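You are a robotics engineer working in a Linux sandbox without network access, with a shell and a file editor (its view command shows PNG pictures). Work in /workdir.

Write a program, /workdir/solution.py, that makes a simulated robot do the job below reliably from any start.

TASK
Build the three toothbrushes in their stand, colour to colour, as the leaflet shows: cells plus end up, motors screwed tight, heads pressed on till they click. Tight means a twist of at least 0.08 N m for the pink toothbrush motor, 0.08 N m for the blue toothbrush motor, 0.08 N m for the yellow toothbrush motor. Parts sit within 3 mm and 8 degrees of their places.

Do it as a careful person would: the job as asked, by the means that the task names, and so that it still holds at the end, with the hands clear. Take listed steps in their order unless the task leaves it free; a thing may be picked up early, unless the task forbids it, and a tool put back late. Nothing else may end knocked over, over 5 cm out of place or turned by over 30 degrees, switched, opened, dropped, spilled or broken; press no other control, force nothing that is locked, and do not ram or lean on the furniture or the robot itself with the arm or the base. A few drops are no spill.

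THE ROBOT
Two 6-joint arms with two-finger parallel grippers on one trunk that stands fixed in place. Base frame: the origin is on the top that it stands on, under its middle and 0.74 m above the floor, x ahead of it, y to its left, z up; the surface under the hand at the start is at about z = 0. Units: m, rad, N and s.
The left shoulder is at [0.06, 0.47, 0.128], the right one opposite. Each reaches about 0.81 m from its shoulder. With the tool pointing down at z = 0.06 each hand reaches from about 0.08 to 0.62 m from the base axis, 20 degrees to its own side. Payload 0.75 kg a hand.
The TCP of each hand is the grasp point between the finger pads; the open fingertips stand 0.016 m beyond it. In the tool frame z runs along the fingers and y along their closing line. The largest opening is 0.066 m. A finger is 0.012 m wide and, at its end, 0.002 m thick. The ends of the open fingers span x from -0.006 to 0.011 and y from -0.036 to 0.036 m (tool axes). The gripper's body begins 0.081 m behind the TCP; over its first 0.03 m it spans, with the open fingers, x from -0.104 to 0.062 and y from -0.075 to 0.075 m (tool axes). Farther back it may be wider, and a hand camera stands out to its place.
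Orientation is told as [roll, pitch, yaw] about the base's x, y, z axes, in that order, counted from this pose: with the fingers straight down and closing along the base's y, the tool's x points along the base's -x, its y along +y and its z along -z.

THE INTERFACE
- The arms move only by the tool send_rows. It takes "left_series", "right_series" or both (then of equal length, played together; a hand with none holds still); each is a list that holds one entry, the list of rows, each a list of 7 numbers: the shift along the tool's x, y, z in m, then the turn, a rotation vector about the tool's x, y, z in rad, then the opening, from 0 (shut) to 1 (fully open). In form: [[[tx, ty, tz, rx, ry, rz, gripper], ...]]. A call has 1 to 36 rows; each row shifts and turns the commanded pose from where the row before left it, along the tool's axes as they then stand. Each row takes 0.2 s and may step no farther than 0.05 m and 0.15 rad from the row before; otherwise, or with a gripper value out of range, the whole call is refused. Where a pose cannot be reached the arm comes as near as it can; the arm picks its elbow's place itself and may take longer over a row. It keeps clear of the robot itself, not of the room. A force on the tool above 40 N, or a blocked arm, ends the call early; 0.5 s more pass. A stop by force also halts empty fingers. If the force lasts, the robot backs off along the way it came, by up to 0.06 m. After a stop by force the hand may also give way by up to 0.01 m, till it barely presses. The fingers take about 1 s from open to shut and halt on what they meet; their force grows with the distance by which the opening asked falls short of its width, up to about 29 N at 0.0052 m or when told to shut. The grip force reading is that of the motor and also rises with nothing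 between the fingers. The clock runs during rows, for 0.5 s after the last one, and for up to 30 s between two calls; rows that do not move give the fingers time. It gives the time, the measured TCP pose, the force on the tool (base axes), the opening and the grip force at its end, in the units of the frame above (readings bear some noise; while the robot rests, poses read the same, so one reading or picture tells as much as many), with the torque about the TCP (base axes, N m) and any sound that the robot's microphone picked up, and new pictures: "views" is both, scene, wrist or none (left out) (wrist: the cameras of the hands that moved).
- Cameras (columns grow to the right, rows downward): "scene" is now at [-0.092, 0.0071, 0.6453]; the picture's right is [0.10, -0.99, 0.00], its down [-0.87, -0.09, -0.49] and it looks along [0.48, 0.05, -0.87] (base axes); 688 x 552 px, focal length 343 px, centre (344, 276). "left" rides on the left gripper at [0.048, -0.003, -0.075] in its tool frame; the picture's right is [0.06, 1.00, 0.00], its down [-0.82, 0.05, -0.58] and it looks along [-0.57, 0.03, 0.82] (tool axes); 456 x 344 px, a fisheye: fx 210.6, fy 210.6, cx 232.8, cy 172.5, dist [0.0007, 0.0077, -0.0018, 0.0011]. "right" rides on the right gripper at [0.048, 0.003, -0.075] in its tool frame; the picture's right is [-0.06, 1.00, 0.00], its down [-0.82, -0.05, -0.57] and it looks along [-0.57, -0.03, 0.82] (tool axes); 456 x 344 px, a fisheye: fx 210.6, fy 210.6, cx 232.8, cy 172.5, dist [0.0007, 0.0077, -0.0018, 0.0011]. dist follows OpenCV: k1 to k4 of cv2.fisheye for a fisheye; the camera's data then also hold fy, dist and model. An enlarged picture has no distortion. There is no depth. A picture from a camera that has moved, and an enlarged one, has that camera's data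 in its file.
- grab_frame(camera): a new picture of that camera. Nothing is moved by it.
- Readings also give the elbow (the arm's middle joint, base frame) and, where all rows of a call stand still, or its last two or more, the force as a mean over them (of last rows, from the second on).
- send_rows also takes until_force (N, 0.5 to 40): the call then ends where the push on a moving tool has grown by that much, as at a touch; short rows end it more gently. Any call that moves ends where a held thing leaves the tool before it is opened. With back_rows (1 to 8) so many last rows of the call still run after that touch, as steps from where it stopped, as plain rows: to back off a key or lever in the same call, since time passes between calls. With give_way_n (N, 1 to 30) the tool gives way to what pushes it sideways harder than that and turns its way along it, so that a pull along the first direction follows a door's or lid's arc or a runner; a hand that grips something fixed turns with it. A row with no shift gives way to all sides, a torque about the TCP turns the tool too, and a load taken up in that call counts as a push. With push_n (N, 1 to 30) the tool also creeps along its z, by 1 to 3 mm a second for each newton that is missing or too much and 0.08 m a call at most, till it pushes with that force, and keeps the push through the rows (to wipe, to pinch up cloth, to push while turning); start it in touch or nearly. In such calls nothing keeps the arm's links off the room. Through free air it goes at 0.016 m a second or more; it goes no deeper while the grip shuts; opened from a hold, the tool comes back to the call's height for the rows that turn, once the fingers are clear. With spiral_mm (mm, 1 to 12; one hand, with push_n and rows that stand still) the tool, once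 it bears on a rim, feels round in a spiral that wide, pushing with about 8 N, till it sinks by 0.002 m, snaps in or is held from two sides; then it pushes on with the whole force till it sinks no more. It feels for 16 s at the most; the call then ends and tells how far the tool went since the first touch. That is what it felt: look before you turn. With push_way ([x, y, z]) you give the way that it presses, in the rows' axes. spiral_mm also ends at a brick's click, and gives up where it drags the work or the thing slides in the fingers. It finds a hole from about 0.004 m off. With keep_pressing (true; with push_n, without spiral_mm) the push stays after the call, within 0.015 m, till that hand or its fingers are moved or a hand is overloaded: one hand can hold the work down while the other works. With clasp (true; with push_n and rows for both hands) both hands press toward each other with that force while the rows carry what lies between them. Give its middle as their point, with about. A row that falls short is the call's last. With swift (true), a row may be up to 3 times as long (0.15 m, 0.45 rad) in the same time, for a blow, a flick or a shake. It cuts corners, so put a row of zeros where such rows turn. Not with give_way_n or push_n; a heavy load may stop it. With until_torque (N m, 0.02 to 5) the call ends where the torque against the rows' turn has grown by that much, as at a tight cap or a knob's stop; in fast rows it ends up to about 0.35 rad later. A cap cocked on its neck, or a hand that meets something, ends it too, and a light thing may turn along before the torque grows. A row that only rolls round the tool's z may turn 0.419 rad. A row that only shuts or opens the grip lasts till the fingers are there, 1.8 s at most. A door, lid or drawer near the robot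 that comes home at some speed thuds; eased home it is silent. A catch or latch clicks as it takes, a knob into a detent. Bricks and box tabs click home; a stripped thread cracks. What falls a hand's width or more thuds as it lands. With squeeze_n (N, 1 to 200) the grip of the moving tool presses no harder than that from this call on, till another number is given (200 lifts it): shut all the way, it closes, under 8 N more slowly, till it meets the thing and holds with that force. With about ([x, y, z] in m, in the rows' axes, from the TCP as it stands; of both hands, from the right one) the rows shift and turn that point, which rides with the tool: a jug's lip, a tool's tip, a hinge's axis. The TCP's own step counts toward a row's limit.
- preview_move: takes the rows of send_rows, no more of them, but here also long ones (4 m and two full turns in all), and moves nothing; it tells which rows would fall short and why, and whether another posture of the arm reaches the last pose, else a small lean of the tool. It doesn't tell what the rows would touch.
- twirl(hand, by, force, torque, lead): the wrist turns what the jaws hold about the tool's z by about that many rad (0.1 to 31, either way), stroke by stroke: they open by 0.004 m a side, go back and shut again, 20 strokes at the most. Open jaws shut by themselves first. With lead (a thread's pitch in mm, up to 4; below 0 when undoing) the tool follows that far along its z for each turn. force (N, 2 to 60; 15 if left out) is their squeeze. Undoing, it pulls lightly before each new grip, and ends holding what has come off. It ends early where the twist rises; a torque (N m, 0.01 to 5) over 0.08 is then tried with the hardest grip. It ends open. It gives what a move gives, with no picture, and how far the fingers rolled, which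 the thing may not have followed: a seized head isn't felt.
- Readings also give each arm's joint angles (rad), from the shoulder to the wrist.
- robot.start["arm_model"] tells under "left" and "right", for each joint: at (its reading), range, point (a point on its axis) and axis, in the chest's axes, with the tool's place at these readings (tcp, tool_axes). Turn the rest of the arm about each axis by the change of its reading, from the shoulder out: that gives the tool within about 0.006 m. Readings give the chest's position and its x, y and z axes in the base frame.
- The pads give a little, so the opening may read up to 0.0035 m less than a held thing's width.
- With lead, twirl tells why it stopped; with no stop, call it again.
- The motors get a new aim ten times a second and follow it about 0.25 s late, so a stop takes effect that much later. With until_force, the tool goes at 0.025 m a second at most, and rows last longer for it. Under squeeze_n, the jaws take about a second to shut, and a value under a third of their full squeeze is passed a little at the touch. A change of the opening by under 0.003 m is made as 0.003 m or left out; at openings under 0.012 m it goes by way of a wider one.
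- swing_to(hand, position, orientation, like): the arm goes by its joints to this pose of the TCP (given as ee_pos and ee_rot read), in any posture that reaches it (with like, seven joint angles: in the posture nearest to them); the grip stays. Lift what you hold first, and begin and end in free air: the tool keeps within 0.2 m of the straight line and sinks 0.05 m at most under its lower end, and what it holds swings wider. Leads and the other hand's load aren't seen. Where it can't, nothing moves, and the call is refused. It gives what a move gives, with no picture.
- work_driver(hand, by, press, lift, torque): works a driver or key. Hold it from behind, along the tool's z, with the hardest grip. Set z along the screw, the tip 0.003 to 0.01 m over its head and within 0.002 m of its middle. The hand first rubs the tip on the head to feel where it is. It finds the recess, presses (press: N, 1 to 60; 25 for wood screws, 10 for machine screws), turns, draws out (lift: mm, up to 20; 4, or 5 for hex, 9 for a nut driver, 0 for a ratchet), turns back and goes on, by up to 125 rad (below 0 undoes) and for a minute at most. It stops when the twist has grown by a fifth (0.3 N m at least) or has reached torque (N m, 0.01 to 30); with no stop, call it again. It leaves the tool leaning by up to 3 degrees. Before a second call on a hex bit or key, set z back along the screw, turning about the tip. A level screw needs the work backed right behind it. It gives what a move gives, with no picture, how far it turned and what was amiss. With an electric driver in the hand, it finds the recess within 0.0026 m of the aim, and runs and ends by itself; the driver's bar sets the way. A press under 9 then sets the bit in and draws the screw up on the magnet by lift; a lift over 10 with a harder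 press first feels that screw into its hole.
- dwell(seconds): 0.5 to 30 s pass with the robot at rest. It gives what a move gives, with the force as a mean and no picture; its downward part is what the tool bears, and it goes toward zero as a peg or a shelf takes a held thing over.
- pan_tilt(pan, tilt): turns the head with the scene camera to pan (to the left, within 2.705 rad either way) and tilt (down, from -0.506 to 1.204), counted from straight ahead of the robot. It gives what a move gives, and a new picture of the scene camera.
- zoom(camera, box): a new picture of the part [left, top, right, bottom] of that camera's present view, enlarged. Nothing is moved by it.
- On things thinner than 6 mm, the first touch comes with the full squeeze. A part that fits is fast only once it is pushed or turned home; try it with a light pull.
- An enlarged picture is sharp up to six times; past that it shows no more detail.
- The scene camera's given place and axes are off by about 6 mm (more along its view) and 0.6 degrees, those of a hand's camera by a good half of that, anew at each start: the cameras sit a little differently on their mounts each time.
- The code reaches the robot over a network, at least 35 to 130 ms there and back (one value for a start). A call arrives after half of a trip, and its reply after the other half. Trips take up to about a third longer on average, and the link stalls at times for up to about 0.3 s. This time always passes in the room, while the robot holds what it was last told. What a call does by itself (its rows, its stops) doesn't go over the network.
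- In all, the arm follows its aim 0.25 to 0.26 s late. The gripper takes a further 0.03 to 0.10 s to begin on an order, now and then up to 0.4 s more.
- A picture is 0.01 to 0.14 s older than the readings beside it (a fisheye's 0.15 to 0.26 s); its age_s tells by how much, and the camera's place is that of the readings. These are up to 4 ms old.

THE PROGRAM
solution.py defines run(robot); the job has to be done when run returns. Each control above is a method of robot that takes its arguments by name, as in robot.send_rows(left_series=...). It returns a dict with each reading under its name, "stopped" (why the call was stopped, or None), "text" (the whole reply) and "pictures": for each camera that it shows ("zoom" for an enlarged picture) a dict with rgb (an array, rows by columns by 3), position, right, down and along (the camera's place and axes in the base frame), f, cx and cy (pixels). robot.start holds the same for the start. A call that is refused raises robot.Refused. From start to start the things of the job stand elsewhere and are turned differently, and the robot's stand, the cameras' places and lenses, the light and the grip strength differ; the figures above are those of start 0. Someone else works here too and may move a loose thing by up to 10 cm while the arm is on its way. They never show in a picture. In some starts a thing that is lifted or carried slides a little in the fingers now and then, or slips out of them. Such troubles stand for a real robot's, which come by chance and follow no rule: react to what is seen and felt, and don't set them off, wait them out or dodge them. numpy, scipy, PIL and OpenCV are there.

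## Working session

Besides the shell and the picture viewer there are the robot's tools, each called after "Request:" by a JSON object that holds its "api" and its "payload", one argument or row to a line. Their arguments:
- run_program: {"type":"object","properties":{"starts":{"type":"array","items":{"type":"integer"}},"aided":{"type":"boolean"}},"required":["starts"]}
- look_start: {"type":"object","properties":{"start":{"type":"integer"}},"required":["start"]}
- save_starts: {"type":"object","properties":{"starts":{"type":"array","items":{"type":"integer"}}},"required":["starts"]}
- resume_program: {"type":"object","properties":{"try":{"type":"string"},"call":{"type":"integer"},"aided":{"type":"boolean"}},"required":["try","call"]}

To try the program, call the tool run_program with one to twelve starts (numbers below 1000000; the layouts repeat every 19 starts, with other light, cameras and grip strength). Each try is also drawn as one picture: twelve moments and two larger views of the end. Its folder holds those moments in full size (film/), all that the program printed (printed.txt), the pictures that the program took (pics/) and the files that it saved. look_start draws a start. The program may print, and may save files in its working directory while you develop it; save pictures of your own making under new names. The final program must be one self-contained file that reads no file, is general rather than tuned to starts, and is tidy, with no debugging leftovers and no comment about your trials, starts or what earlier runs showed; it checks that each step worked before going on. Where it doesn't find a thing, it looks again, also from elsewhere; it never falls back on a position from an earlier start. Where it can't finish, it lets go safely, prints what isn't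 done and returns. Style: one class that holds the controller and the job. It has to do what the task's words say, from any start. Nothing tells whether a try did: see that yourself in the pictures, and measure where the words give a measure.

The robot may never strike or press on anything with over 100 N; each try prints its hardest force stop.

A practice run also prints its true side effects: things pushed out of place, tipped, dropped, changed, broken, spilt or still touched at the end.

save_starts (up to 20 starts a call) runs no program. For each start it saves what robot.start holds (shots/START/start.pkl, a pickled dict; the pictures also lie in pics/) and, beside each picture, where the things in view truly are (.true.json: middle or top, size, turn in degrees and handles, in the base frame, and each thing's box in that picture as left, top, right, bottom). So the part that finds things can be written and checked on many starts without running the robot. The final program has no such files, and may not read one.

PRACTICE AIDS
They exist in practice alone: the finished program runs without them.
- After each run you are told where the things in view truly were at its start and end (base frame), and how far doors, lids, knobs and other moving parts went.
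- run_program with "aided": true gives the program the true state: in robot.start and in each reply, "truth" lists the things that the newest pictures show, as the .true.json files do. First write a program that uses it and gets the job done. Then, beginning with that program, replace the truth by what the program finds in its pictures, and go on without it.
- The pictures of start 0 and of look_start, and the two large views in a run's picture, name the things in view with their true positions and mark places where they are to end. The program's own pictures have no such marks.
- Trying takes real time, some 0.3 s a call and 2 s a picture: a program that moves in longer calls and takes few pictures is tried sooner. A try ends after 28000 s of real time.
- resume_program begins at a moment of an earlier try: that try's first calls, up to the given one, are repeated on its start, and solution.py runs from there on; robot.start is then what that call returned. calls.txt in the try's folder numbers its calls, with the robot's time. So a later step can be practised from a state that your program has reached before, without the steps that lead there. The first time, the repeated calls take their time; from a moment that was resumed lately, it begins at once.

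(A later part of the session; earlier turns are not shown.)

```bash
cd /workdir && cat src/d_arm.py src/e_plan.py
```

```text
# ---------------------------------------------------------------------------------------------------------------------
# The arms. Joint angles come in two kinds: as read from the motors, and true, with the estimated errors added.

TOOL_DOWN = np.diag([-1.0, 1.0, -1.0])
JOINTS = [0, 1, 3, 4, 5, 6]
JOINT_PLAY = np.array([0.0028, 0.012, 0.0055, 0.0025, 0.0028, 0.0025])
BASE, OFFSETS, SAG, EYE, LOCAL = slice(0, 6), slice(6, 12), slice(12, 16), slice(16, 22), slice(22, 28)
ERROR_SPREAD = np.array([0.012, 0.012, 0.004, 0.010, 0.014, 0.030, 0.008, 0.008, 0.010, 0.040, 0.025, 0.035,
                         0.002, 0.003, 0.006, 0.006, 0.004, 0.004, 0.005, 0.004, 0.004, 0.004,
                         0.0008, 0.0008, 0.001, 0.002, 0.002, 0.002])


def tool_reading(reply, name):
    turn = Rotation.from_euler('xyz', reply[name + '_ee_rot']).as_matrix()
    return frame(reply[name + '_ee_pos'], turn @ TOOL_DOWN)


def make_arm(start, name):
    model = start['arm_model'][name]
    points, tcp = np.array(model['point'])[JOINTS], np.array(model['tcp'])
    angles, side = np.array(model['at'])[JOINTS], -np.sign(model['axis'][0][2])
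    upper = points[2] - points[1]
    heading = rotation(-side * angles[0] * Z) @ X
    return Record(name=name, side=side, limits=np.array(model['range'])[JOINTS],
                  shoulder=points[1] + start['chest position'], lean=np.arctan2(upper @ heading, upper[2]) - angles[1],
                  lengths=(norm(upper), norm(points[4] - points[2]), norm(tcp - points[4])),
                  eye=inverse(tool_reading(start, name)) @ told_pose(start['pictures'][name]),
                  base=np.eye(4), errors=np.zeros(len(ERROR_SPREAD)), spread=np.diag(ERROR_SPREAD ** 2), sighted=None,
                  read=None, aim=None, way=np.zeros(6), droop=np.zeros(6), grip=1.0, opening=None, load=None)


def turns(axis, angles):
    skew = cross(np.eye(3), axis)
    angles = np.asarray(angles)[..., None, None]
    return np.eye(3) + np.sin(angles) * skew + (1 - np.cos(angles)) * (skew @ skew)


def links(arm, joints):
    """Elbow, wrist, tool pose and the joints' gravity loads in the base frame, for any number of joint vectors."""
    q = np.moveaxis(joints, -1, 0)
    spin = -arm.side * Z
    waist = turns(spin, q[0])
    upper = (waist @ turns(Y, q[1] + arm.lean))[..., 2] * arm.lengths[0]
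    forearm = waist @ turns(Y, q[1] + q[2]) @ turns(spin, q[3])
    axes = forearm @ turns(Y, q[4]) @ turns(spin, q[5])
    fore, hand = forearm[..., 2] * arm.lengths[1], axes[..., 2] * arm.lengths[2]
    tool = np.zeros(q.shape[1:] + (4, 4))
    tool[..., :3, :3], tool[..., :3, 3], tool[..., 3, 3] = axes, arm.shoulder + upper + fore + hand, 1
    moments = (20 * upper + 12.5 * fore + 4.4 * hand, 12.5 * fore + 4.4 * hand, 4.4 * hand, 4.4 * hand)
    hinges = (waist[..., 1], waist[..., 1], forearm @ spin, forearm[..., 1])
    loads = np.stack([np.sum(hinge * cross(moment, -Z), axis=-1) for hinge, moment in zip(hinges, moments)], axis=-1)
    return Record(elbow=arm.shoulder + upper, wrist=arm.shoulder + upper + fore, tool=tool, loads=loads)


def solve_joints(arm, tools):
    """The joint angles, elbow up, for any number of tool poses in the base frame; out of reach the arm is straight."""
    upper, fore, hand = arm.lengths
    wrist = tools[..., :3, 3] - tools[..., :3, 2] * hand - arm.shoulder
    heading, distance = np.arctan2(wrist[..., 1], wrist[..., 0]), norm(wrist)
    pitch = np.arctan2(norm(wrist[..., :2]), wrist[..., 2])

    def corner(near, far):
        return np.arccos(np.clip((near ** 2 + distance ** 2 - far ** 2) / (2 * near * distance), -1, 1))
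    shoulder, forearm = pitch - corner(upper, fore) - arm.lean, pitch + corner(fore, upper)
    rest = np.swapaxes(turns(Z, heading) @ turns(Y, forearm), -1, -2) @ tools[..., :3, :3]
    return np.stack([-arm.side * heading, shoulder, forearm - shoulder,
                     -arm.side * np.arctan2(rest[..., 1, 2], rest[..., 0, 2]),
                     np.arccos(np.clip(rest[..., 2, 2], -1, 1)),
                     -arm.side * np.arctan2(rest[..., 2, 1], -rest[..., 2, 0])], axis=-1)


def joint_errors(arm, joints, errors):
    sag = links(arm, joints).loads * errors[SAG]
    return errors[OFFSETS] + errors[LOCAL] + np.pad(sag, [(0, 0)] * (sag.ndim - 1) + [(1, 1)])


def base_pose(arm, errors):
    """Where the base frame lies in the world, as far as this arm is concerned."""
    return nudged(arm.base @ frame(arm.shoulder), errors[BASE]) @ frame(-arm.shoulder)


def true_joints(arm):
    return arm.read + joint_errors(arm, arm.read, arm.errors)


def read_joints(arm, joints):
    """What the motors read when the joints truly stand at these angles."""
    return joints - joint_errors(arm, joints - joint_errors(arm, joints, arm.errors), arm.errors)


def tool_pose(arm, joints=None):
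    return base_pose(arm, arm.errors) @ links(arm, true_joints(arm) if joints is None else joints).tool


def joints_for(arm, tools):
    return solve_joints(arm, inverse(base_pose(arm, arm.errors)) @ tools)


def eye_pose(arm, errors):
    """The hand camera's pose in the tool frame."""
    return nudged(arm.eye, errors[EYE])


def camera_pose(arm, errors):
    tool = links(arm, arm.read + joint_errors(arm, arm.read, errors)).tool
    return base_pose(arm, errors) @ tool @ eye_pose(arm, errors)


def forget_local_errors(arm):
    """The part of the joint errors that no rule explains fades as the arm moves away from its last sighting."""
    kept = 0.0 if arm.sighted is None else np.exp(-norm(arm.read - arm.sighted) / 1.5)
    fade = np.ones(len(arm.errors))
    fade[LOCAL] = kept
    arm.errors = arm.errors * fade
    arm.spread = arm.spread * np.outer(fade, fade) + np.diag((1 - fade ** 2) * ERROR_SPREAD ** 2)
    arm.sighted = arm.read


def error_slopes(arm, seen_pose):
    """How the pose seen_pose(errors) changes with each of the arm's errors."""
    now = seen_pose(arm.errors)
    steps = np.eye(len(arm.errors)) * 1e-6
    return np.column_stack([offset(seen_pose(arm.errors + step), now) / 1e-6 for step in steps])


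def learn_errors(arm, slopes, found, information):
    """Kalman update of the arm's errors from a pose that was found this step away from where it was expected."""
    gain = arm.spread @ slopes.T @ np.linalg.solve(np.eye(6) + information @ slopes @ arm.spread @ slopes.T, information)
    arm.errors = arm.errors + gain @ found
    arm.spread = arm.spread - gain @ slopes @ arm.spread
    arm.spread = (arm.spread + arm.spread.T) / 2


# ---------------------------------------------------------------------------------------------------------------------
# The hand, what it must keep clear of, and the choice of grasps and ways

FULL_OPENING, FINGERTIP, PAD_X = 0.066, 0.0152, 0.0034
SPARE_OPENING, ELBOW_ROOM, DETOUR_COST = 0.009, 0.05, 1.0
LEANS = np.radians([0] + [side * lean for lean in (12, 24, 36, 47, 58, 72, 90, 110, 130) for side in (1, -1)])


def finger_section(z):
    """The spans of a finger along the tool's x and, counted from half the opening, along its y."""
    back = FINGERTIP - z
    return (-0.0016 - 0.354 * back, 0.0084 + 0.198 * back), (0.099 * back, min(0.0015 + 0.473 * back, 0.040))


def finger_shapes(opening, up_to=-0.081):
    corners = np.vstack([rectangle(*finger_section(z), z) for z in (FINGERTIP, up_to)]) + opening / 2 * Y
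    return [solid(corners * [1, side, 1], BLACK) for side in (1, -1)]


def hand_balls(opening):
    """Balls that fill the hand, with a margin that grows away from the fingertips; rows of centre and radius."""
    balls = []
    for z in (0.0148, 0.011, 0.006, 0.0, -0.008, -0.018, -0.030, -0.045, -0.063):
        (x0, x1), (y0, y1) = finger_section(z)
        radius = (y1 - y0) / 2
        balls += [(x, side * (opening / 2 + y0 + radius), z, radius + 0.06 * (FINGERTIP - z))
                  for x in np.linspace(x0 + 0.7 * radius, x1 - 0.7 * radius, 3) for side in (1, -1)]
    balls += [(x, y, -0.096, 0.021) for x in (-0.027, 0, 0.027) for y in np.linspace(-0.063, 0.063, 6)]
    balls += [(0.050, 0, -0.077, 0.021), (-0.052, 0, -0.120, 0.028), (0, 0, -0.14, 0.045), (0, 0, -0.2, 0.05)]
    balls += [(x, y, z, 0.021) for x, z in ((-0.072, -0.104), (-0.090, -0.098), (-0.088, -0.118)) for y in (-0.01, 0.01)]
    return np.array(balls)


def load_balls(part, held):
    """Balls that fill a part which is held at this pose in the tool frame."""
    balls = [(*apply(held, z * Z), radius) for radius, low, high in part.form.bulk
             for z in np.linspace(low + 0.6 * radius, high - 0.6 * radius, 2 + int((high - low) / radius))]
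    return np.array(balls)


def prism(pose, half, corner=0.0):
    """An obstacle: a box whose upright edges are rounded by corner."""
    half = np.asarray(half, float)
    return Record(back=inverse(pose), half=half, corner=corner, centre=pose[:3, 3], extent=np.abs(pose[:3, :3]) @ half)


def post(pose, radius, low, high):
    return prism(pose @ frame((low + high) / 2 * Z), (radius, radius, (high - low) / 2), radius)


def part_obstacles(part, pose):
    return [post(pose, *piece) for piece in part.form.bulk]


def board_obstacles():
    obstacles = [prism(frame(), (*BOARD_HALF, BOARD_TOP)), prism(frame(), (0.030, 0.094, STAND_TOP)),
                 prism(frame(), (0.0345, 0.0985, 0.019))]
    for y in HOLDER_Y:
        obstacles += [prism(frame((0.060, y, 0)), (0.015, 0.017, 0.022)), post(frame((-0.030, y, 0)), 0.0115, 0, 0.028),
                      post(frame((0.060, -y, 0)), 0.009, 0, 0.024), post(frame((0, -y, 0)), 0.004, 0, 0.028),
                      post(frame((-0.060, -y, 0)), 0.004, 0, 0.021)]
    return obstacles


def gaps(points, radii, obstacles, most=0.03):
    """How far each ball is from the table and the obstacles, counted up to most."""
    flat, radii = points.reshape(-1, 3), np.broadcast_to(radii, points.shape[:-1]).ravel()
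    gap, under = np.minimum(flat[:, 2] - radii, most), flat[:, 2] - radii - most
    for obstacle in obstacles:
        near = np.flatnonzero(under < obstacle.centre[2] + obstacle.extent[2])
        for axis in (1, 0):
            near = near[np.abs(flat[near, axis] - obstacle.centre[axis]) < obstacle.extent[axis] + radii[near] + most]
        if len(near):
            beyond = np.abs(apply(obstacle.back, flat[near])) - obstacle.half
            corner = beyond[:, :2] + obstacle.corner
            side = norm(np.maximum(corner, 0)) + np.minimum(corner.max(1), 0) - obstacle.corner
            distance = np.hypot(np.maximum(side, 0), np.maximum(beyond[:, 2], 0))
            distance += np.minimum(np.maximum(side, beyond[:, 2]), 0)
            gap[near] = np.minimum(gap[near], distance - radii[near])
    return gap.reshape(points.shape[:-1])


def arm_balls(arm, joints, balls):
    """The centres and radii of the hand's and the forearm's balls in the world, for rows of joint angles."""
    base, parts = base_pose(arm, arm.errors), links(arm, joints)
    hand = balls[:, :3] @ np.swapaxes(parts.tool[:, :3, :3], 1, 2) + parts.tool[:, None, :3, 3]
    forearm = parts.wrist[:, None] + (parts.elbow - parts.wrist)[:, None] * np.linspace(0.2, 1, 5)[:, None]
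    return apply(base, np.concatenate([hand, forearm], axis=1)), np.concatenate([balls[:, 3], np.full(5, 0.05)])


def clearance(arm, joints, balls, obstacles):
    return gaps(*arm_balls(arm, joints, balls), obstacles).min(axis=1)


def slack(arm, joints):
    """How far, in rad, each posture is from a joint's end, a straight elbow or wrist, or an elbow that stands out."""
    low, high = arm.limits[:, 0] + 0.1, arm.limits[:, 1] - 0.1
    low[2], low[4] = arm.lean + 0.25, 0.25
    inside = np.minimum(joints - low, high - joints).min(axis=-1)
    out = -np.sin(joints[..., 1] + arm.lean) * arm.lengths[0] * np.sin(joints[..., 0])
    return np.minimum(inside, (ELBOW_ROOM - out) / arm.lengths[0])


def straight(start, end, step=0.01):
    """Tool poses along the straight way from start to end, both included."""
    change = offset(end, start)
    count = int(np.ceil(max(norm(change[:3]) / step, norm(change[3:]) / (4 * step), 1)))
    return np.array([nudged(start, change * share) for share in np.linspace(0, 1, count + 1)])


def swing(start, end):
    """Joint angles along the even turn of all joints from start to end, both included."""
    return np.linspace(start, end, 2 + int(np.sum(np.abs(end - start) * [50, 50, 40, 20, 20, 12])))


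def raised(arm, joints, height):
    """Joint angles that take the tool straight up, drawing it in or out where the arm needs that."""
    start, shoulder = tool_pose(arm, joints), apply(base_pose(arm, arm.errors), arm.shoulder)
    inward = unit((shoulder - start[:3, 3]) * [1, 1, 0])
    for draw in (0, 0.3, -0.3, 0.7, -0.7):
        way = joints_for(arm, straight(start, shifted(start, height * (Z + draw * inward))))
        if slack(arm, way).min() > min(slack(arm, joints), 0) - 0.05 and np.abs(np.diff(way, axis=0)).max() < 0.3:
            return way
    return joints[None]


def find_way(arm, start, goal, balls, obstacles, rest):
    """The legs of the clearest short way between two postures, or None."""
    ends = clearance(arm, np.array([start, goal]), balls, obstacles)
    heights = tool_pose(arm, np.array([start, goal]))[:, 2, 3]
    best = Record(legs=None, lack=0.008)
    for via in ([], [rest]):
        for level in (heights.min(), *(heights.max() + np.array([0, 0.03, 0.06, 0.10, 0.15]))):
            up, down = raised(arm, start, max(level - heights[0], 0)), raised(arm, goal, max(level - heights[1], 0))
            stops = [up[-1], *via, down[-1]]
            legs = [up, *(swing(a, b) for a, b in zip(stops, stops[1:])), down[::-1]]
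            way = np.vstack(legs)
            tools = tool_pose(arm, way)[:, :3, 3]
            gone = np.concatenate([[0], np.cumsum(norm(np.diff(tools, axis=0)) + 0.05 * norm(np.diff(way, axis=0)))])
            wanted = np.minimum(np.minimum(ends[0] + 0.15 * gone, ends[1] + 0.15 * (gone[-1] - gone)), 0.018)
            lack = np.max(wanted - clearance(arm, way, balls, obstacles))
            if lack < best.lack:
                best = Record(legs=legs, lack=lack)
            if lack < 0.002:
                return legs
    return best.legs


def grasp_pose(height, depth, spin, lean):
    """The tool's pose in the part's frame: the pads close across the part's axis at this height."""
    return frame(height * Z, rotation(spin * Z) @ rotation(lean * Y) @ TOOL_DOWN) @ frame((-PAD_X, 0, -depth))


@cache
def all_grasps(kind):
    """The grasps of a part by way of holding it and by spin, and how far each must draw back to be clear of it."""
    form = FORMS[kind]
    ways = [(*grip, lean) for grip in form.grips for lean in LEANS]
    poses = np.array([[grasp_pose(height, depth, spin, lean) for spin in SPINS] for height, depth, lean in ways])
    backoffs = [max(0.04, 0.022 + (form.length - height) * np.cos(lean)) for height, _, lean in ways]
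    return Record(poses=poses, backoffs=np.array(backoffs), costs=np.repeat(0.2 * np.arange(len(form.grips)), len(LEANS)))


def rate_stations(arm, tools, opening, backoff, lift, obstacles):
    """The cost of working at each of these tool poses, coming along the fingers and going straight up, or reverse."""
    costs = np.full(len(tools), np.inf)
    chosen = np.flatnonzero((tools[:, 2, 2] < 0.1) & (np.abs(tools[:, 2, 1]) < 0.72))
    ways = np.tile(tools[chosen], (4, 1, 1, 1))
    ways[1:3, :, :3, 3] -= ways[0, :, :3, 2] * backoff[chosen, None] * np.array([0.5, 1])[:, None, None]
    ways[3, :, 2, 3] += lift
    joints = joints_for(arm, ways)
    room = slack(arm, joints).min(axis=0)
    clear = np.where((room > 0) & (np.ptp(joints, axis=0).max(axis=1) < 0.9), 0.012, 0)
    for postures in joints:
        usable = clear > 0.002
        gap = gaps(*arm_balls(arm, postures[usable], hand_balls(opening)), obstacles, 0.012)
        gap[:, :18] += 0.002
        clear[usable] = np.minimum(clear[usable], gap.min(axis=1))
    tilt = np.arccos(np.clip(-ways[0, :, 2, 2], -1, 1))
    cost = (0.7 * tilt ** 2 + 2 * ways[0, :, 2, 1] ** 2 + ramp(room, 0.3, 0) ** 2 + 2 * ramp(clear, 0.008, 0.002) ** 2
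            + 0.03 * joints[0, :, 3] ** 2 + 0.02 * joints[0, :, 5] ** 2)
    costs[chosen] = np.where(clear > 0.002, cost, np.inf)
    return costs


def rate_grasps(arm, part, pose, obstacles, lift=0.03, wanted=True):
    """The cost of each of the part's grasps when it is at this pose; only the wanted ways of holding it are rated."""
    grasps = all_grasps(part.kind)
    costs = np.full(grasps.poses.shape[:2], np.inf)
    wanted = np.broadcast_to(wanted, len(costs))
    costs[wanted] = rate_stations(arm, (pose @ grasps.poses[wanted]).reshape(-1, 4, 4), part.form.width + SPARE_OPENING,
                                  np.repeat(grasps.backoffs[wanted], len(SPINS)), lift, obstacles).reshape(-1, len(SPINS))
    return costs + grasps.costs[:, None]


def spun(costs):
    """For each spin of the part, the costs of its grasps."""
    return np.array([np.roll(costs, -spin, axis=1) for spin in range(len(SPINS))])


def best_move(arm, part, goal, costs, fits):
    """The cheapest of the moves whose costs are given by spin at the goal, way of holding and spin of the grasp."""
    fits, grasps = list(fits), all_grasps(part.kind)
    spin, way, turn = np.unravel_index(np.argmin(costs[fits]), costs[fits].shape)
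    return Record(arm=arm, part=part, cost=costs[fits].min(), grasp=grasps.poses[way, turn], backoff=grasps.backoffs[way],
                  goal=goal @ frame(axes=rotation(SPINS[fits[spin]] * Z)), pocket=None)


def free_spots(obstacles, radius):
    """Places on the board and on the table before it where a part may be set down."""
    spots = np.array([(x, y) for x in (-0.185, -0.135, -0.066, 0.062) for y in np.arange(-0.24, 0.25, 0.04)])
    room = gaps(np.column_stack([spots, ground(spots) + 0.04]), 0.0, obstacles, 0.04)
    lower = gaps(np.column_stack([spots, ground(spots) + 0.02]), 0.0, obstacles, 0.04)
    return spots[(room > radius + 0.015) & (lower > 0.019)]


def plan_move(arms, part, pocket, obstacles_for):
    """The next move that brings the part to the pocket: straight there, or to where it can be taken better."""
    form, seat = part.form, seat_pose(part, pocket)
    obstacles = {arm.name: obstacles_for(arm) for arm in arms}
    taking = {arm.name: rate_grasps(arm, part, part.pose, obstacles[arm.name]) for arm in arms}
    putting = {arm.name: spun(rate_grasps(arm, part, seat, obstacles[arm.name], form.mouth - form.seat + 0.015))
               for arm in arms}
    best = min((best_move(arm, part, seat, taking[arm.name] + putting[arm.name], form.fits) for arm in arms),
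               key=lambda move: move.cost)
    best.pocket = pocket
    return best, taking, putting, obstacles


def plan_detour(arms, part, taking, putting, obstacles, limit):
    """The cheapest move under the limit to a free place from which the part can be brought to its pocket, or None."""
    form, best = part.form, None
    spots = free_spots(obstacles[arms[0].name], form.width / 2)
    near = spots[np.argsort(norm(spots - part.pose[:2, 3]))[:8]]
    lies = [pose for heading in SPINS[::3] for pose in lying(form, near, heading) if abs(pose[2, 2]) < 0.01
            and gaps(apply(pose, np.outer([0, 0.5, 1], form.length * Z)) + 0.01 * Z, 0.0, obstacles[arms[0].name]).min() > 0.016]
    putting = {name: costs[list(form.fits)].min(axis=0) for name, costs in putting.items()}
    for poses, fits in ((standing(spots), range(24)), (lies, [0, 12] if len(form.fits) < 24 else range(24))):
        for pose in poses:
            def rate(arm, other_end):
                wanted = other_end[arm.name].min(axis=1) < limit - DETOUR_COST
                return spun(rate_grasps(arm, part, pose, obstacles[arm.name], wanted=wanted)) + other_end[arm.name]
            first = [rate(arm, taking) for arm in arms]
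            if min(costs.min() for costs in first) + DETOUR_COST >= limit:
                continue
            second = np.min([rate(arm, putting).min(axis=(1, 2)) for arm in arms], axis=0) + DETOUR_COST
            for arm, costs in zip(arms, first):
                move = best_move(arm, part, pose, costs + second[:, None, None], fits)
                if move.cost < limit:
                    best, limit = move, move.cost
        if limit < 5:
            break
    return best
```

```bash
cd /workdir && cat src/g_control.py dev/exp.py dev/core.py
```

```text
# ---------------------------------------------------------------------------------------------------------------------

class ToothbrushBuilder:
    """Finds the parts, moves the arms and builds the toothbrushes step by step as the leaflet shows."""

    def __init__(self, robot):
        self.robot = robot
        self.arms = [make_arm(robot.start, name) for name in ('left', 'right')]
        self.gains = {name: white_gains(picture['rgb']) for name, picture in robot.start['pictures'].items()}
        self.parts = [make_part(kind, PURPLE if kind == 'cell' else colour) for kind in FORMS for colour in POCKET_Y]
        self.fixtures = board_obstacles()
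        self.surroundings = []
        self.note(robot.start)

    # Moving ----------------------------------------------------------------------------------------------------------

    def note(self, reply):
        for arm in self.arms:
            arm.read = solve_joints(arm, tool_reading(reply, arm.name))
            arm.opening = reply[arm.name + '_opening']
        return reply

    def obstacles(self, arm, without=()):
        """All that this arm must keep clear of: board, parts, surroundings, the camera mast and the other arm."""
        found = self.fixtures + self.surroundings
        found += [post(base_pose(arm, arm.errors), radius, 0, height) for radius, height in ((0.05, 0.03), (0.03, 0.7))]
        for part in self.parts:
            if part.pose is not None and not any(part is other for other in without):
                found += part_obstacles(part, part.pose)
        other = next(other for other in self.arms if other is not arm)
        return found + [prism(tool_pose(other) @ frame((-0.02, 0, -0.11)), (0.09, 0.08, 0.13), 0.04)]

    def align_aim(self, arm):
        """Gives the arm an absolute aim where it stands, after which its rows can be reckoned exactly."""
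        arm.way = np.zeros(6)
        arm.aim = arm.read
        tool = links(arm, arm.aim).tool
        self.note(self.robot.swing_to(hand=arm.name, position=tool[:3, 3].tolist(), orientation=Rotation.from_matrix(
            tool[:3, :3] @ TOOL_DOWN).as_euler('xyz').tolist()))

    def send(self, arm, rows, **options):
        reply = self.note(self.robot.send_rows(**{arm.name + '_series': [rows]}, **options))
        if reply['stopped']:
            arm.aim = arm.read
        return reply

    def rows_along(self, arm, way, pace):
        """Rows that lead the arm through these true joint angles; each joint's aim runs ahead by its friction's play."""
        way = np.vstack([arm.read, read_joints(arm, way)])
        tools = links(arm, way).tool
        steps = np.array([offset(b, a) for a, b in zip(tools, tools[1:])])
        gone = np.cumsum([0, *np.maximum(norm(steps[:, :3]) / pace, norm(steps[:, 3:]) / min(6 * pace, 0.12)) + 1e-9])
        count = int(np.ceil(gone[-1]))
        marks = np.linspace(0, gone[-1], count + 1)
        if count > 2:
            marks = np.concatenate([[0, marks[1] / 3], marks[1:-1], [marks[-1] - marks[1] / 3, marks[-1]]])
        way = np.column_stack([np.interp(marks, gone, angles) for angles in way.T])
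        rows, turned = [], arm.read
        for joints in way[1:]:
            moving = np.abs(joints - turned) > 0.2 * JOINT_PLAY.clip(max=0.003)
            arm.way, turned = np.where(moving, np.sign(joints - turned), arm.way), np.where(moving, joints, turned)
            aim = joints + arm.droop + JOINT_PLAY * arm.way
            step = offset(inverse(links(arm, arm.aim).tool) @ links(arm, aim).tool, np.eye(4))
            rows.append([*step.tolist(), arm.grip])
            arm.aim = aim
        return rows

    def follow(self, arm, legs, pace=0.035, still=0, touching=False, **options):
        """Moves along the legs, each a sequence of true joint angles; gives the last reply."""
        if arm.aim is None:
            arm.aim = arm.read + arm.droop
        rows, read = [], arm.read
        for leg in legs:
            rows += self.rows_along(arm, leg, pace)
            arm.read = read_joints(arm, leg[-1])
        rows, arm.read = rows + [[0.0] * 6 + [arm.grip]] * still, read
        for first in range(0, len(rows), 36):
            reply = self.send(arm, rows[first:first + 36], **options)
            if reply['stopped']:
                return reply
        if not touching:
            arm.droop = np.clip(arm.aim - arm.read - JOINT_PLAY * arm.way, -0.03, 0.03)
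        return reply

    def slide(self, arm, tool, pace=0.015, **options):
        return self.follow(arm, [joints_for(arm, straight(tool_pose(arm), tool)[1:])], pace, **options)

    def settle(self, arm, tool, point=FINGERTIP * Z, within=0.0005, tries=5):
        """Corrects the arm's rest till this point of the tool is where it should be; gives the miss across."""
        for attempt in range(tries + 1):
            miss = apply(tool_pose(arm), point) - apply(tool, point)
            if attempt == tries or (norm(miss[:2]) < within and abs(miss[2]) < 2 * within):
                return norm(miss[:2])
            self.slide(arm, tool)

    def set_grip(self, arm, opening, **options):
        arm.grip = float(np.clip(opening / FULL_OPENING, 0, 1))
        return self.send(arm, [[0.0] * 6 + [arm.grip]], **options)

    def rest_joints(self, arm):
        """A posture beside the work, from which the hand camera overlooks the arm's own side."""
        axes = rotation(-arm.side * 0.5 * Z) @ TOOL_DOWN
        return solve_joints(arm, frame(arm.shoulder * [1, 1, 0] + [0.17, -arm.side * 0.24, 0.20], axes))

    def travel(self, arm, goal, without=(), still=0):
        """Takes the arm round all obstacles to these true joint angles; tells whether it got there."""
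        balls = hand_balls(max(arm.opening, arm.grip * FULL_OPENING))
        if arm.load:
            balls = np.vstack([balls, load_balls(arm.load.part, arm.load.pose)])
        legs = find_way(arm, true_joints(arm), goal, balls, self.obstacles(arm, without), self.rest_joints(arm))
        if legs is None:
            return False
        legs = [leg for leg in legs if np.abs(leg[-1] - leg[0]).max() > 0.002] or [goal[None]]
        return not self.follow(arm, legs, still=still)['stopped']

    # Seeing ----------------------------------------------------------------------------------------------------------

    def snap(self, arm, centre_on=None):
        """Takes the hand camera's picture and, given points of the world, an enlarged one of them too."""
        picture = self.robot.grab_frame(camera=arm.name)['pictures'][arm.name]
        views = [make_view(picture, self.gains[arm.name], camera_pose(arm, arm.errors))]
        if centre_on is not None:
            pixels = project(views[0], centre_on)
            half = np.clip(np.ptp(pixels, axis=0).max() / 2 + 12, 45, 110)
            middle = np.clip((pixels.min(0) + pixels.max(0)) / 2, half, views[0].size - half)
            box = [int(value) for value in (*(middle - half), *(middle + half))]
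            picture = self.robot.zoom(camera=arm.name, box=box)['pictures']['zoom']
            views.append(make_view(picture, self.gains[arm.name], views[0].pose))
        return views

    def pose_views(self, arm, views):
        hand = [(finger_shapes(arm.opening), tool_pose(arm))]
        for view in views:
            view.pose, view.covers = camera_pose(arm, arm.errors), hand

    def part_covers(self, without=()):
        return [(part.shapes, part.pose) for part in self.parts
                if part.pose is not None and not any(part is other for other in without)]

    def look(self, arm, centre_on=None):
        """Takes pictures with the hand camera and corrects the arm's errors by where the board shows in them."""
        forget_local_errors(arm)
        views = self.snap(arm, centre_on)
        self.pose_views(arm, views)
        expected = views[0].pose
        slopes = error_slopes(arm, lambda errors: expected @ inverse(camera_pose(arm, errors)))
        spread = slopes @ arm.spread @ slopes.T
        reaches = (24, 16, 10, 6, 3) if np.trace(spread[:3, :3]) > 0.005 ** 2 else (8, 4)
        spread = 4 * spread + np.diag([0.001] * 3 + [0.004] * 3) ** 2
        covers = self.part_covers() + ([(arm.load.part.shapes, tool_pose(arm) @ arm.load.pose)] if arm.load else [])
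        board = fit(views[:1], BOARD, np.eye(4), spread, reaches, covers)
        board = fit(views, BOARD, board.pose, spread, (3, 2), covers, 7)
        self.trace('look', arm=arm.name, hits=board.hits, share=board.share, d=offset(board.pose, np.eye(4)) * 1000)
        if board.hits > 40 and board.share > 0.3:
            learn_errors(arm, slopes, offset(board.pose, np.eye(4)), board.information / 2)
            self.pose_views(arm, views)
        return views

    def calibrate_eye(self, arm):
        """Finds where the hand camera sits by the outlines of the fingertips."""
        tips = apply(tool_pose(arm), [(0.02, 0.034, FINGERTIP), (-0.01, -0.034, 0)])
        view = self.snap(arm, tips)[1]
        view.pose = expected = eye_pose(arm, arm.errors)
        shapes = finger_shapes(arm.opening, -0.014)
        for shape in shapes:
            near_tip = shape.ends[:, :, 2].max(axis=1) > 0
            shape.ends, shape.faces = shape.ends[near_tip], shape.faces[near_tip]
        slopes = error_slopes(arm, lambda errors: expected @ inverse(eye_pose(arm, errors)))
        found = fit([view], shapes, np.eye(4), slopes @ arm.spread @ slopes.T, (40, 24, 12, 6, 3, 2))
        self.trace('eye', arm=arm.name, hits=found.hits, share=found.share, d=offset(found.pose, np.eye(4)) * 1000)
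        if found.share > 0.4:
            information = np.linalg.inv(np.linalg.inv(found.information + np.eye(6)) + np.eye(6) * 0.0003 ** 2)
            learn_errors(arm, slopes, offset(found.pose, np.eye(4)), information)
        return found.share > 0.4

    def measure_load(self, arm, views):
        """Finds how the held part sits between the fingers; tells whether it was seen there."""
        tool, load = tool_pose(arm), arm.load
        start = tool @ load.pose
        lever = start[:3, 3] - apply(tool, (PAD_X, 0, FINGERTIP - 0.003))
        axes = np.kron(np.eye(2), tool[:3, :3])
        axes[:3, 3:] = cross(tool[:3, :3].T, lever).T
        spread = axes @ np.diag([0.003, 0.0004, 0.003, 0.015, 0.12, 0.015]) ** 2 @ axes.T
        rolls = [0]
        if len(load.part.form.turns) < len(ALL_ROUND):
            spread[3:, 3:] += np.outer(start[:3, 2], start[:3, 2]) * 0.15 ** 2
            rolls = [0, 0.25, -0.25]
        found = max((fit(views, load.part.shapes, start @ frame(axes=rotation(roll * Z)), spread, (24, 14, 8, 4, 3, 2),
                         spacing=4) for roll in rolls), key=lambda result: result.share)
        self.trace('load', part=load.part.name, hits=found.hits, share=found.share, views=views, shapes=load.part.shapes,
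                   pose=found.pose, d=offset(inverse(tool) @ found.pose, load.pose) * 1000)
        if found.share > 0.4:
            load.pose = inverse(tool) @ found.pose
        return found.share > 0.4

"""aided experiment base"""
from core import *
from lib import Logger
import time,pickle
def truth_pose(t,B):
    c=apply(inverse(B),t['centre']); L=t['size'][2]; kind=t['name'].split()[-1]
    yaw,tilt=np.radians(t['yaw']),np.radians(t['tilt'])
    if t['tilt'] in(0,180): R=rotation(Z*(yaw+np.pi/2))
    else: R=rotation(Z*yaw)@rotation(Y*tilt)
    return frame(c,R)@frame((0.002 if kind=='head' else 0,0,-L/2))
class Exp(ToothbrushBuilder):
    def __init__(s,robot):
        s.log=open('trace.txt','w'); s.t=0; s.npic=0
        if 'left' not in robot.start['pictures']:
            for h in('left','right'): robot.start['pictures'][h]=robot.grab_frame(camera=h)['pictures'][h]
        super().__init__(Logger(robot))
        hd=[t for t in robot.start['truth'] if 'pink bristled' in t['name']][0]['centre']; s.B=frame((hd[0]+0.002,hd[1]+0.191,0))
        for arm in s.arms: arm.base=inverse(s.B)
        for t in robot.start['truth']:
            kind=t['name'].split()[-1]
            for p in s.parts:
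                if p.kind==kind and p.pose is None and (kind=='cell' or t['name'].startswith(COLOUR_NAMES[p.colour])): p.pose=truth_pose(t,s.B); break
        s.surroundings=[prism(frame((0.118,0,0),rotation(Y*0.47))@frame((0.04,0,0.15)),(0.04,0.24,0.15)),post(frame((0.118,-0.421,0)),0.08,0,0.065)]
    def note(s,reply):
        s.t=reply['t']; s.last=reply
        if reply.get('stopped'): s.trace('STOP',why=reply['stopped'])
        return super().note(reply)
    def trace(s,what,views=None,shapes=None,pose=None,**kw):
        f=lambda v:np.array2string(v,precision=1) if isinstance(v,np.ndarray) else f'{v:.3g}' if isinstance(v,float) else str(v)
        if views:
            s.npic+=1; cv2.imwrite(f'f{s.npic:03d}_{what}.jpg',drawfit(views[-1],shapes,pose,1.5)); kw['pic']=s.npic
        print(f'{s.t:6.1f} #{getattr(s.robot,"_n",0) if hasattr(s,"robot") else 0}',what,' '.join(f'{k}={f(v)}' for k,v in kw.items()),file=s.log,flush=True)
    def send(s,arm,rows,**kw):
        before=arm.read; r=super().send(arm,rows,**kw)
        with open('moves.pkl','ab') as f: pickle.dump((arm.name,before,arm.read,arm.aim,arm.way.copy(),len(rows),kw,links(arm,arm.read).loads,r['stopped']),f)
        return r
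    def extra(s,r): return {k:v for k,v in r.items() if not k.startswith(('left_','right_','chest','head')) and k not in('t','text','truth','pictures')}
    def part(s,name): return [p for p in s.parts if p.name==name][0]
"""dev access to the pieces in src/"""
import glob,sys,os
sys.path.insert(0,'/workdir/dev')
_src=''.join(open(f).read() for f in sorted(glob.glob('/workdir/src/[a-z]_*.py')))
open('/workdir/v/built.py','w').write(_src)
exec(compile(_src,'/workdir/v/built.py','exec'))
np.set_printoptions(precision=2,suppress=True,linewidth=200)
def drawfit(view,shapes,pose,scale=2,im=None,covers=(),colour=(0,255,0),spacing=2):
    if im is None: im=cv2.resize((np.clip(view.rgb,0,1)**0.8*255).astype(np.uint8)[...,::-1],None,fx=scale,fy=scale,interpolation=cv2.INTER_CUBIC).copy()
    rows=outline(view,shapes,pose,covers,spacing)
    for p in (project(view,apply(pose,rows[:,:3]))+0.5)*scale: 
        x,y=int(p[0]),int(p[1])
        if 0<=x<im.shape[1] and 0<=y<im.shape[0]: im[y,x]=colour; im[y,max(x-1,0)]=colour
    return im
def pics(run):
    from lib import load
    L=load(run); fs=sorted(glob.glob(run+'/pics/*.png')); nums=sorted({f.split('/')[-1][:3] for f in fs if '_' in f})
    E=[e for e in L if e[3]['pictures']]
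    return L,[(e,{c:f'{run}/pics/{n}_{c}.png' for c in e[3]['pictures']}) for e,n in zip(E,nums)]
```

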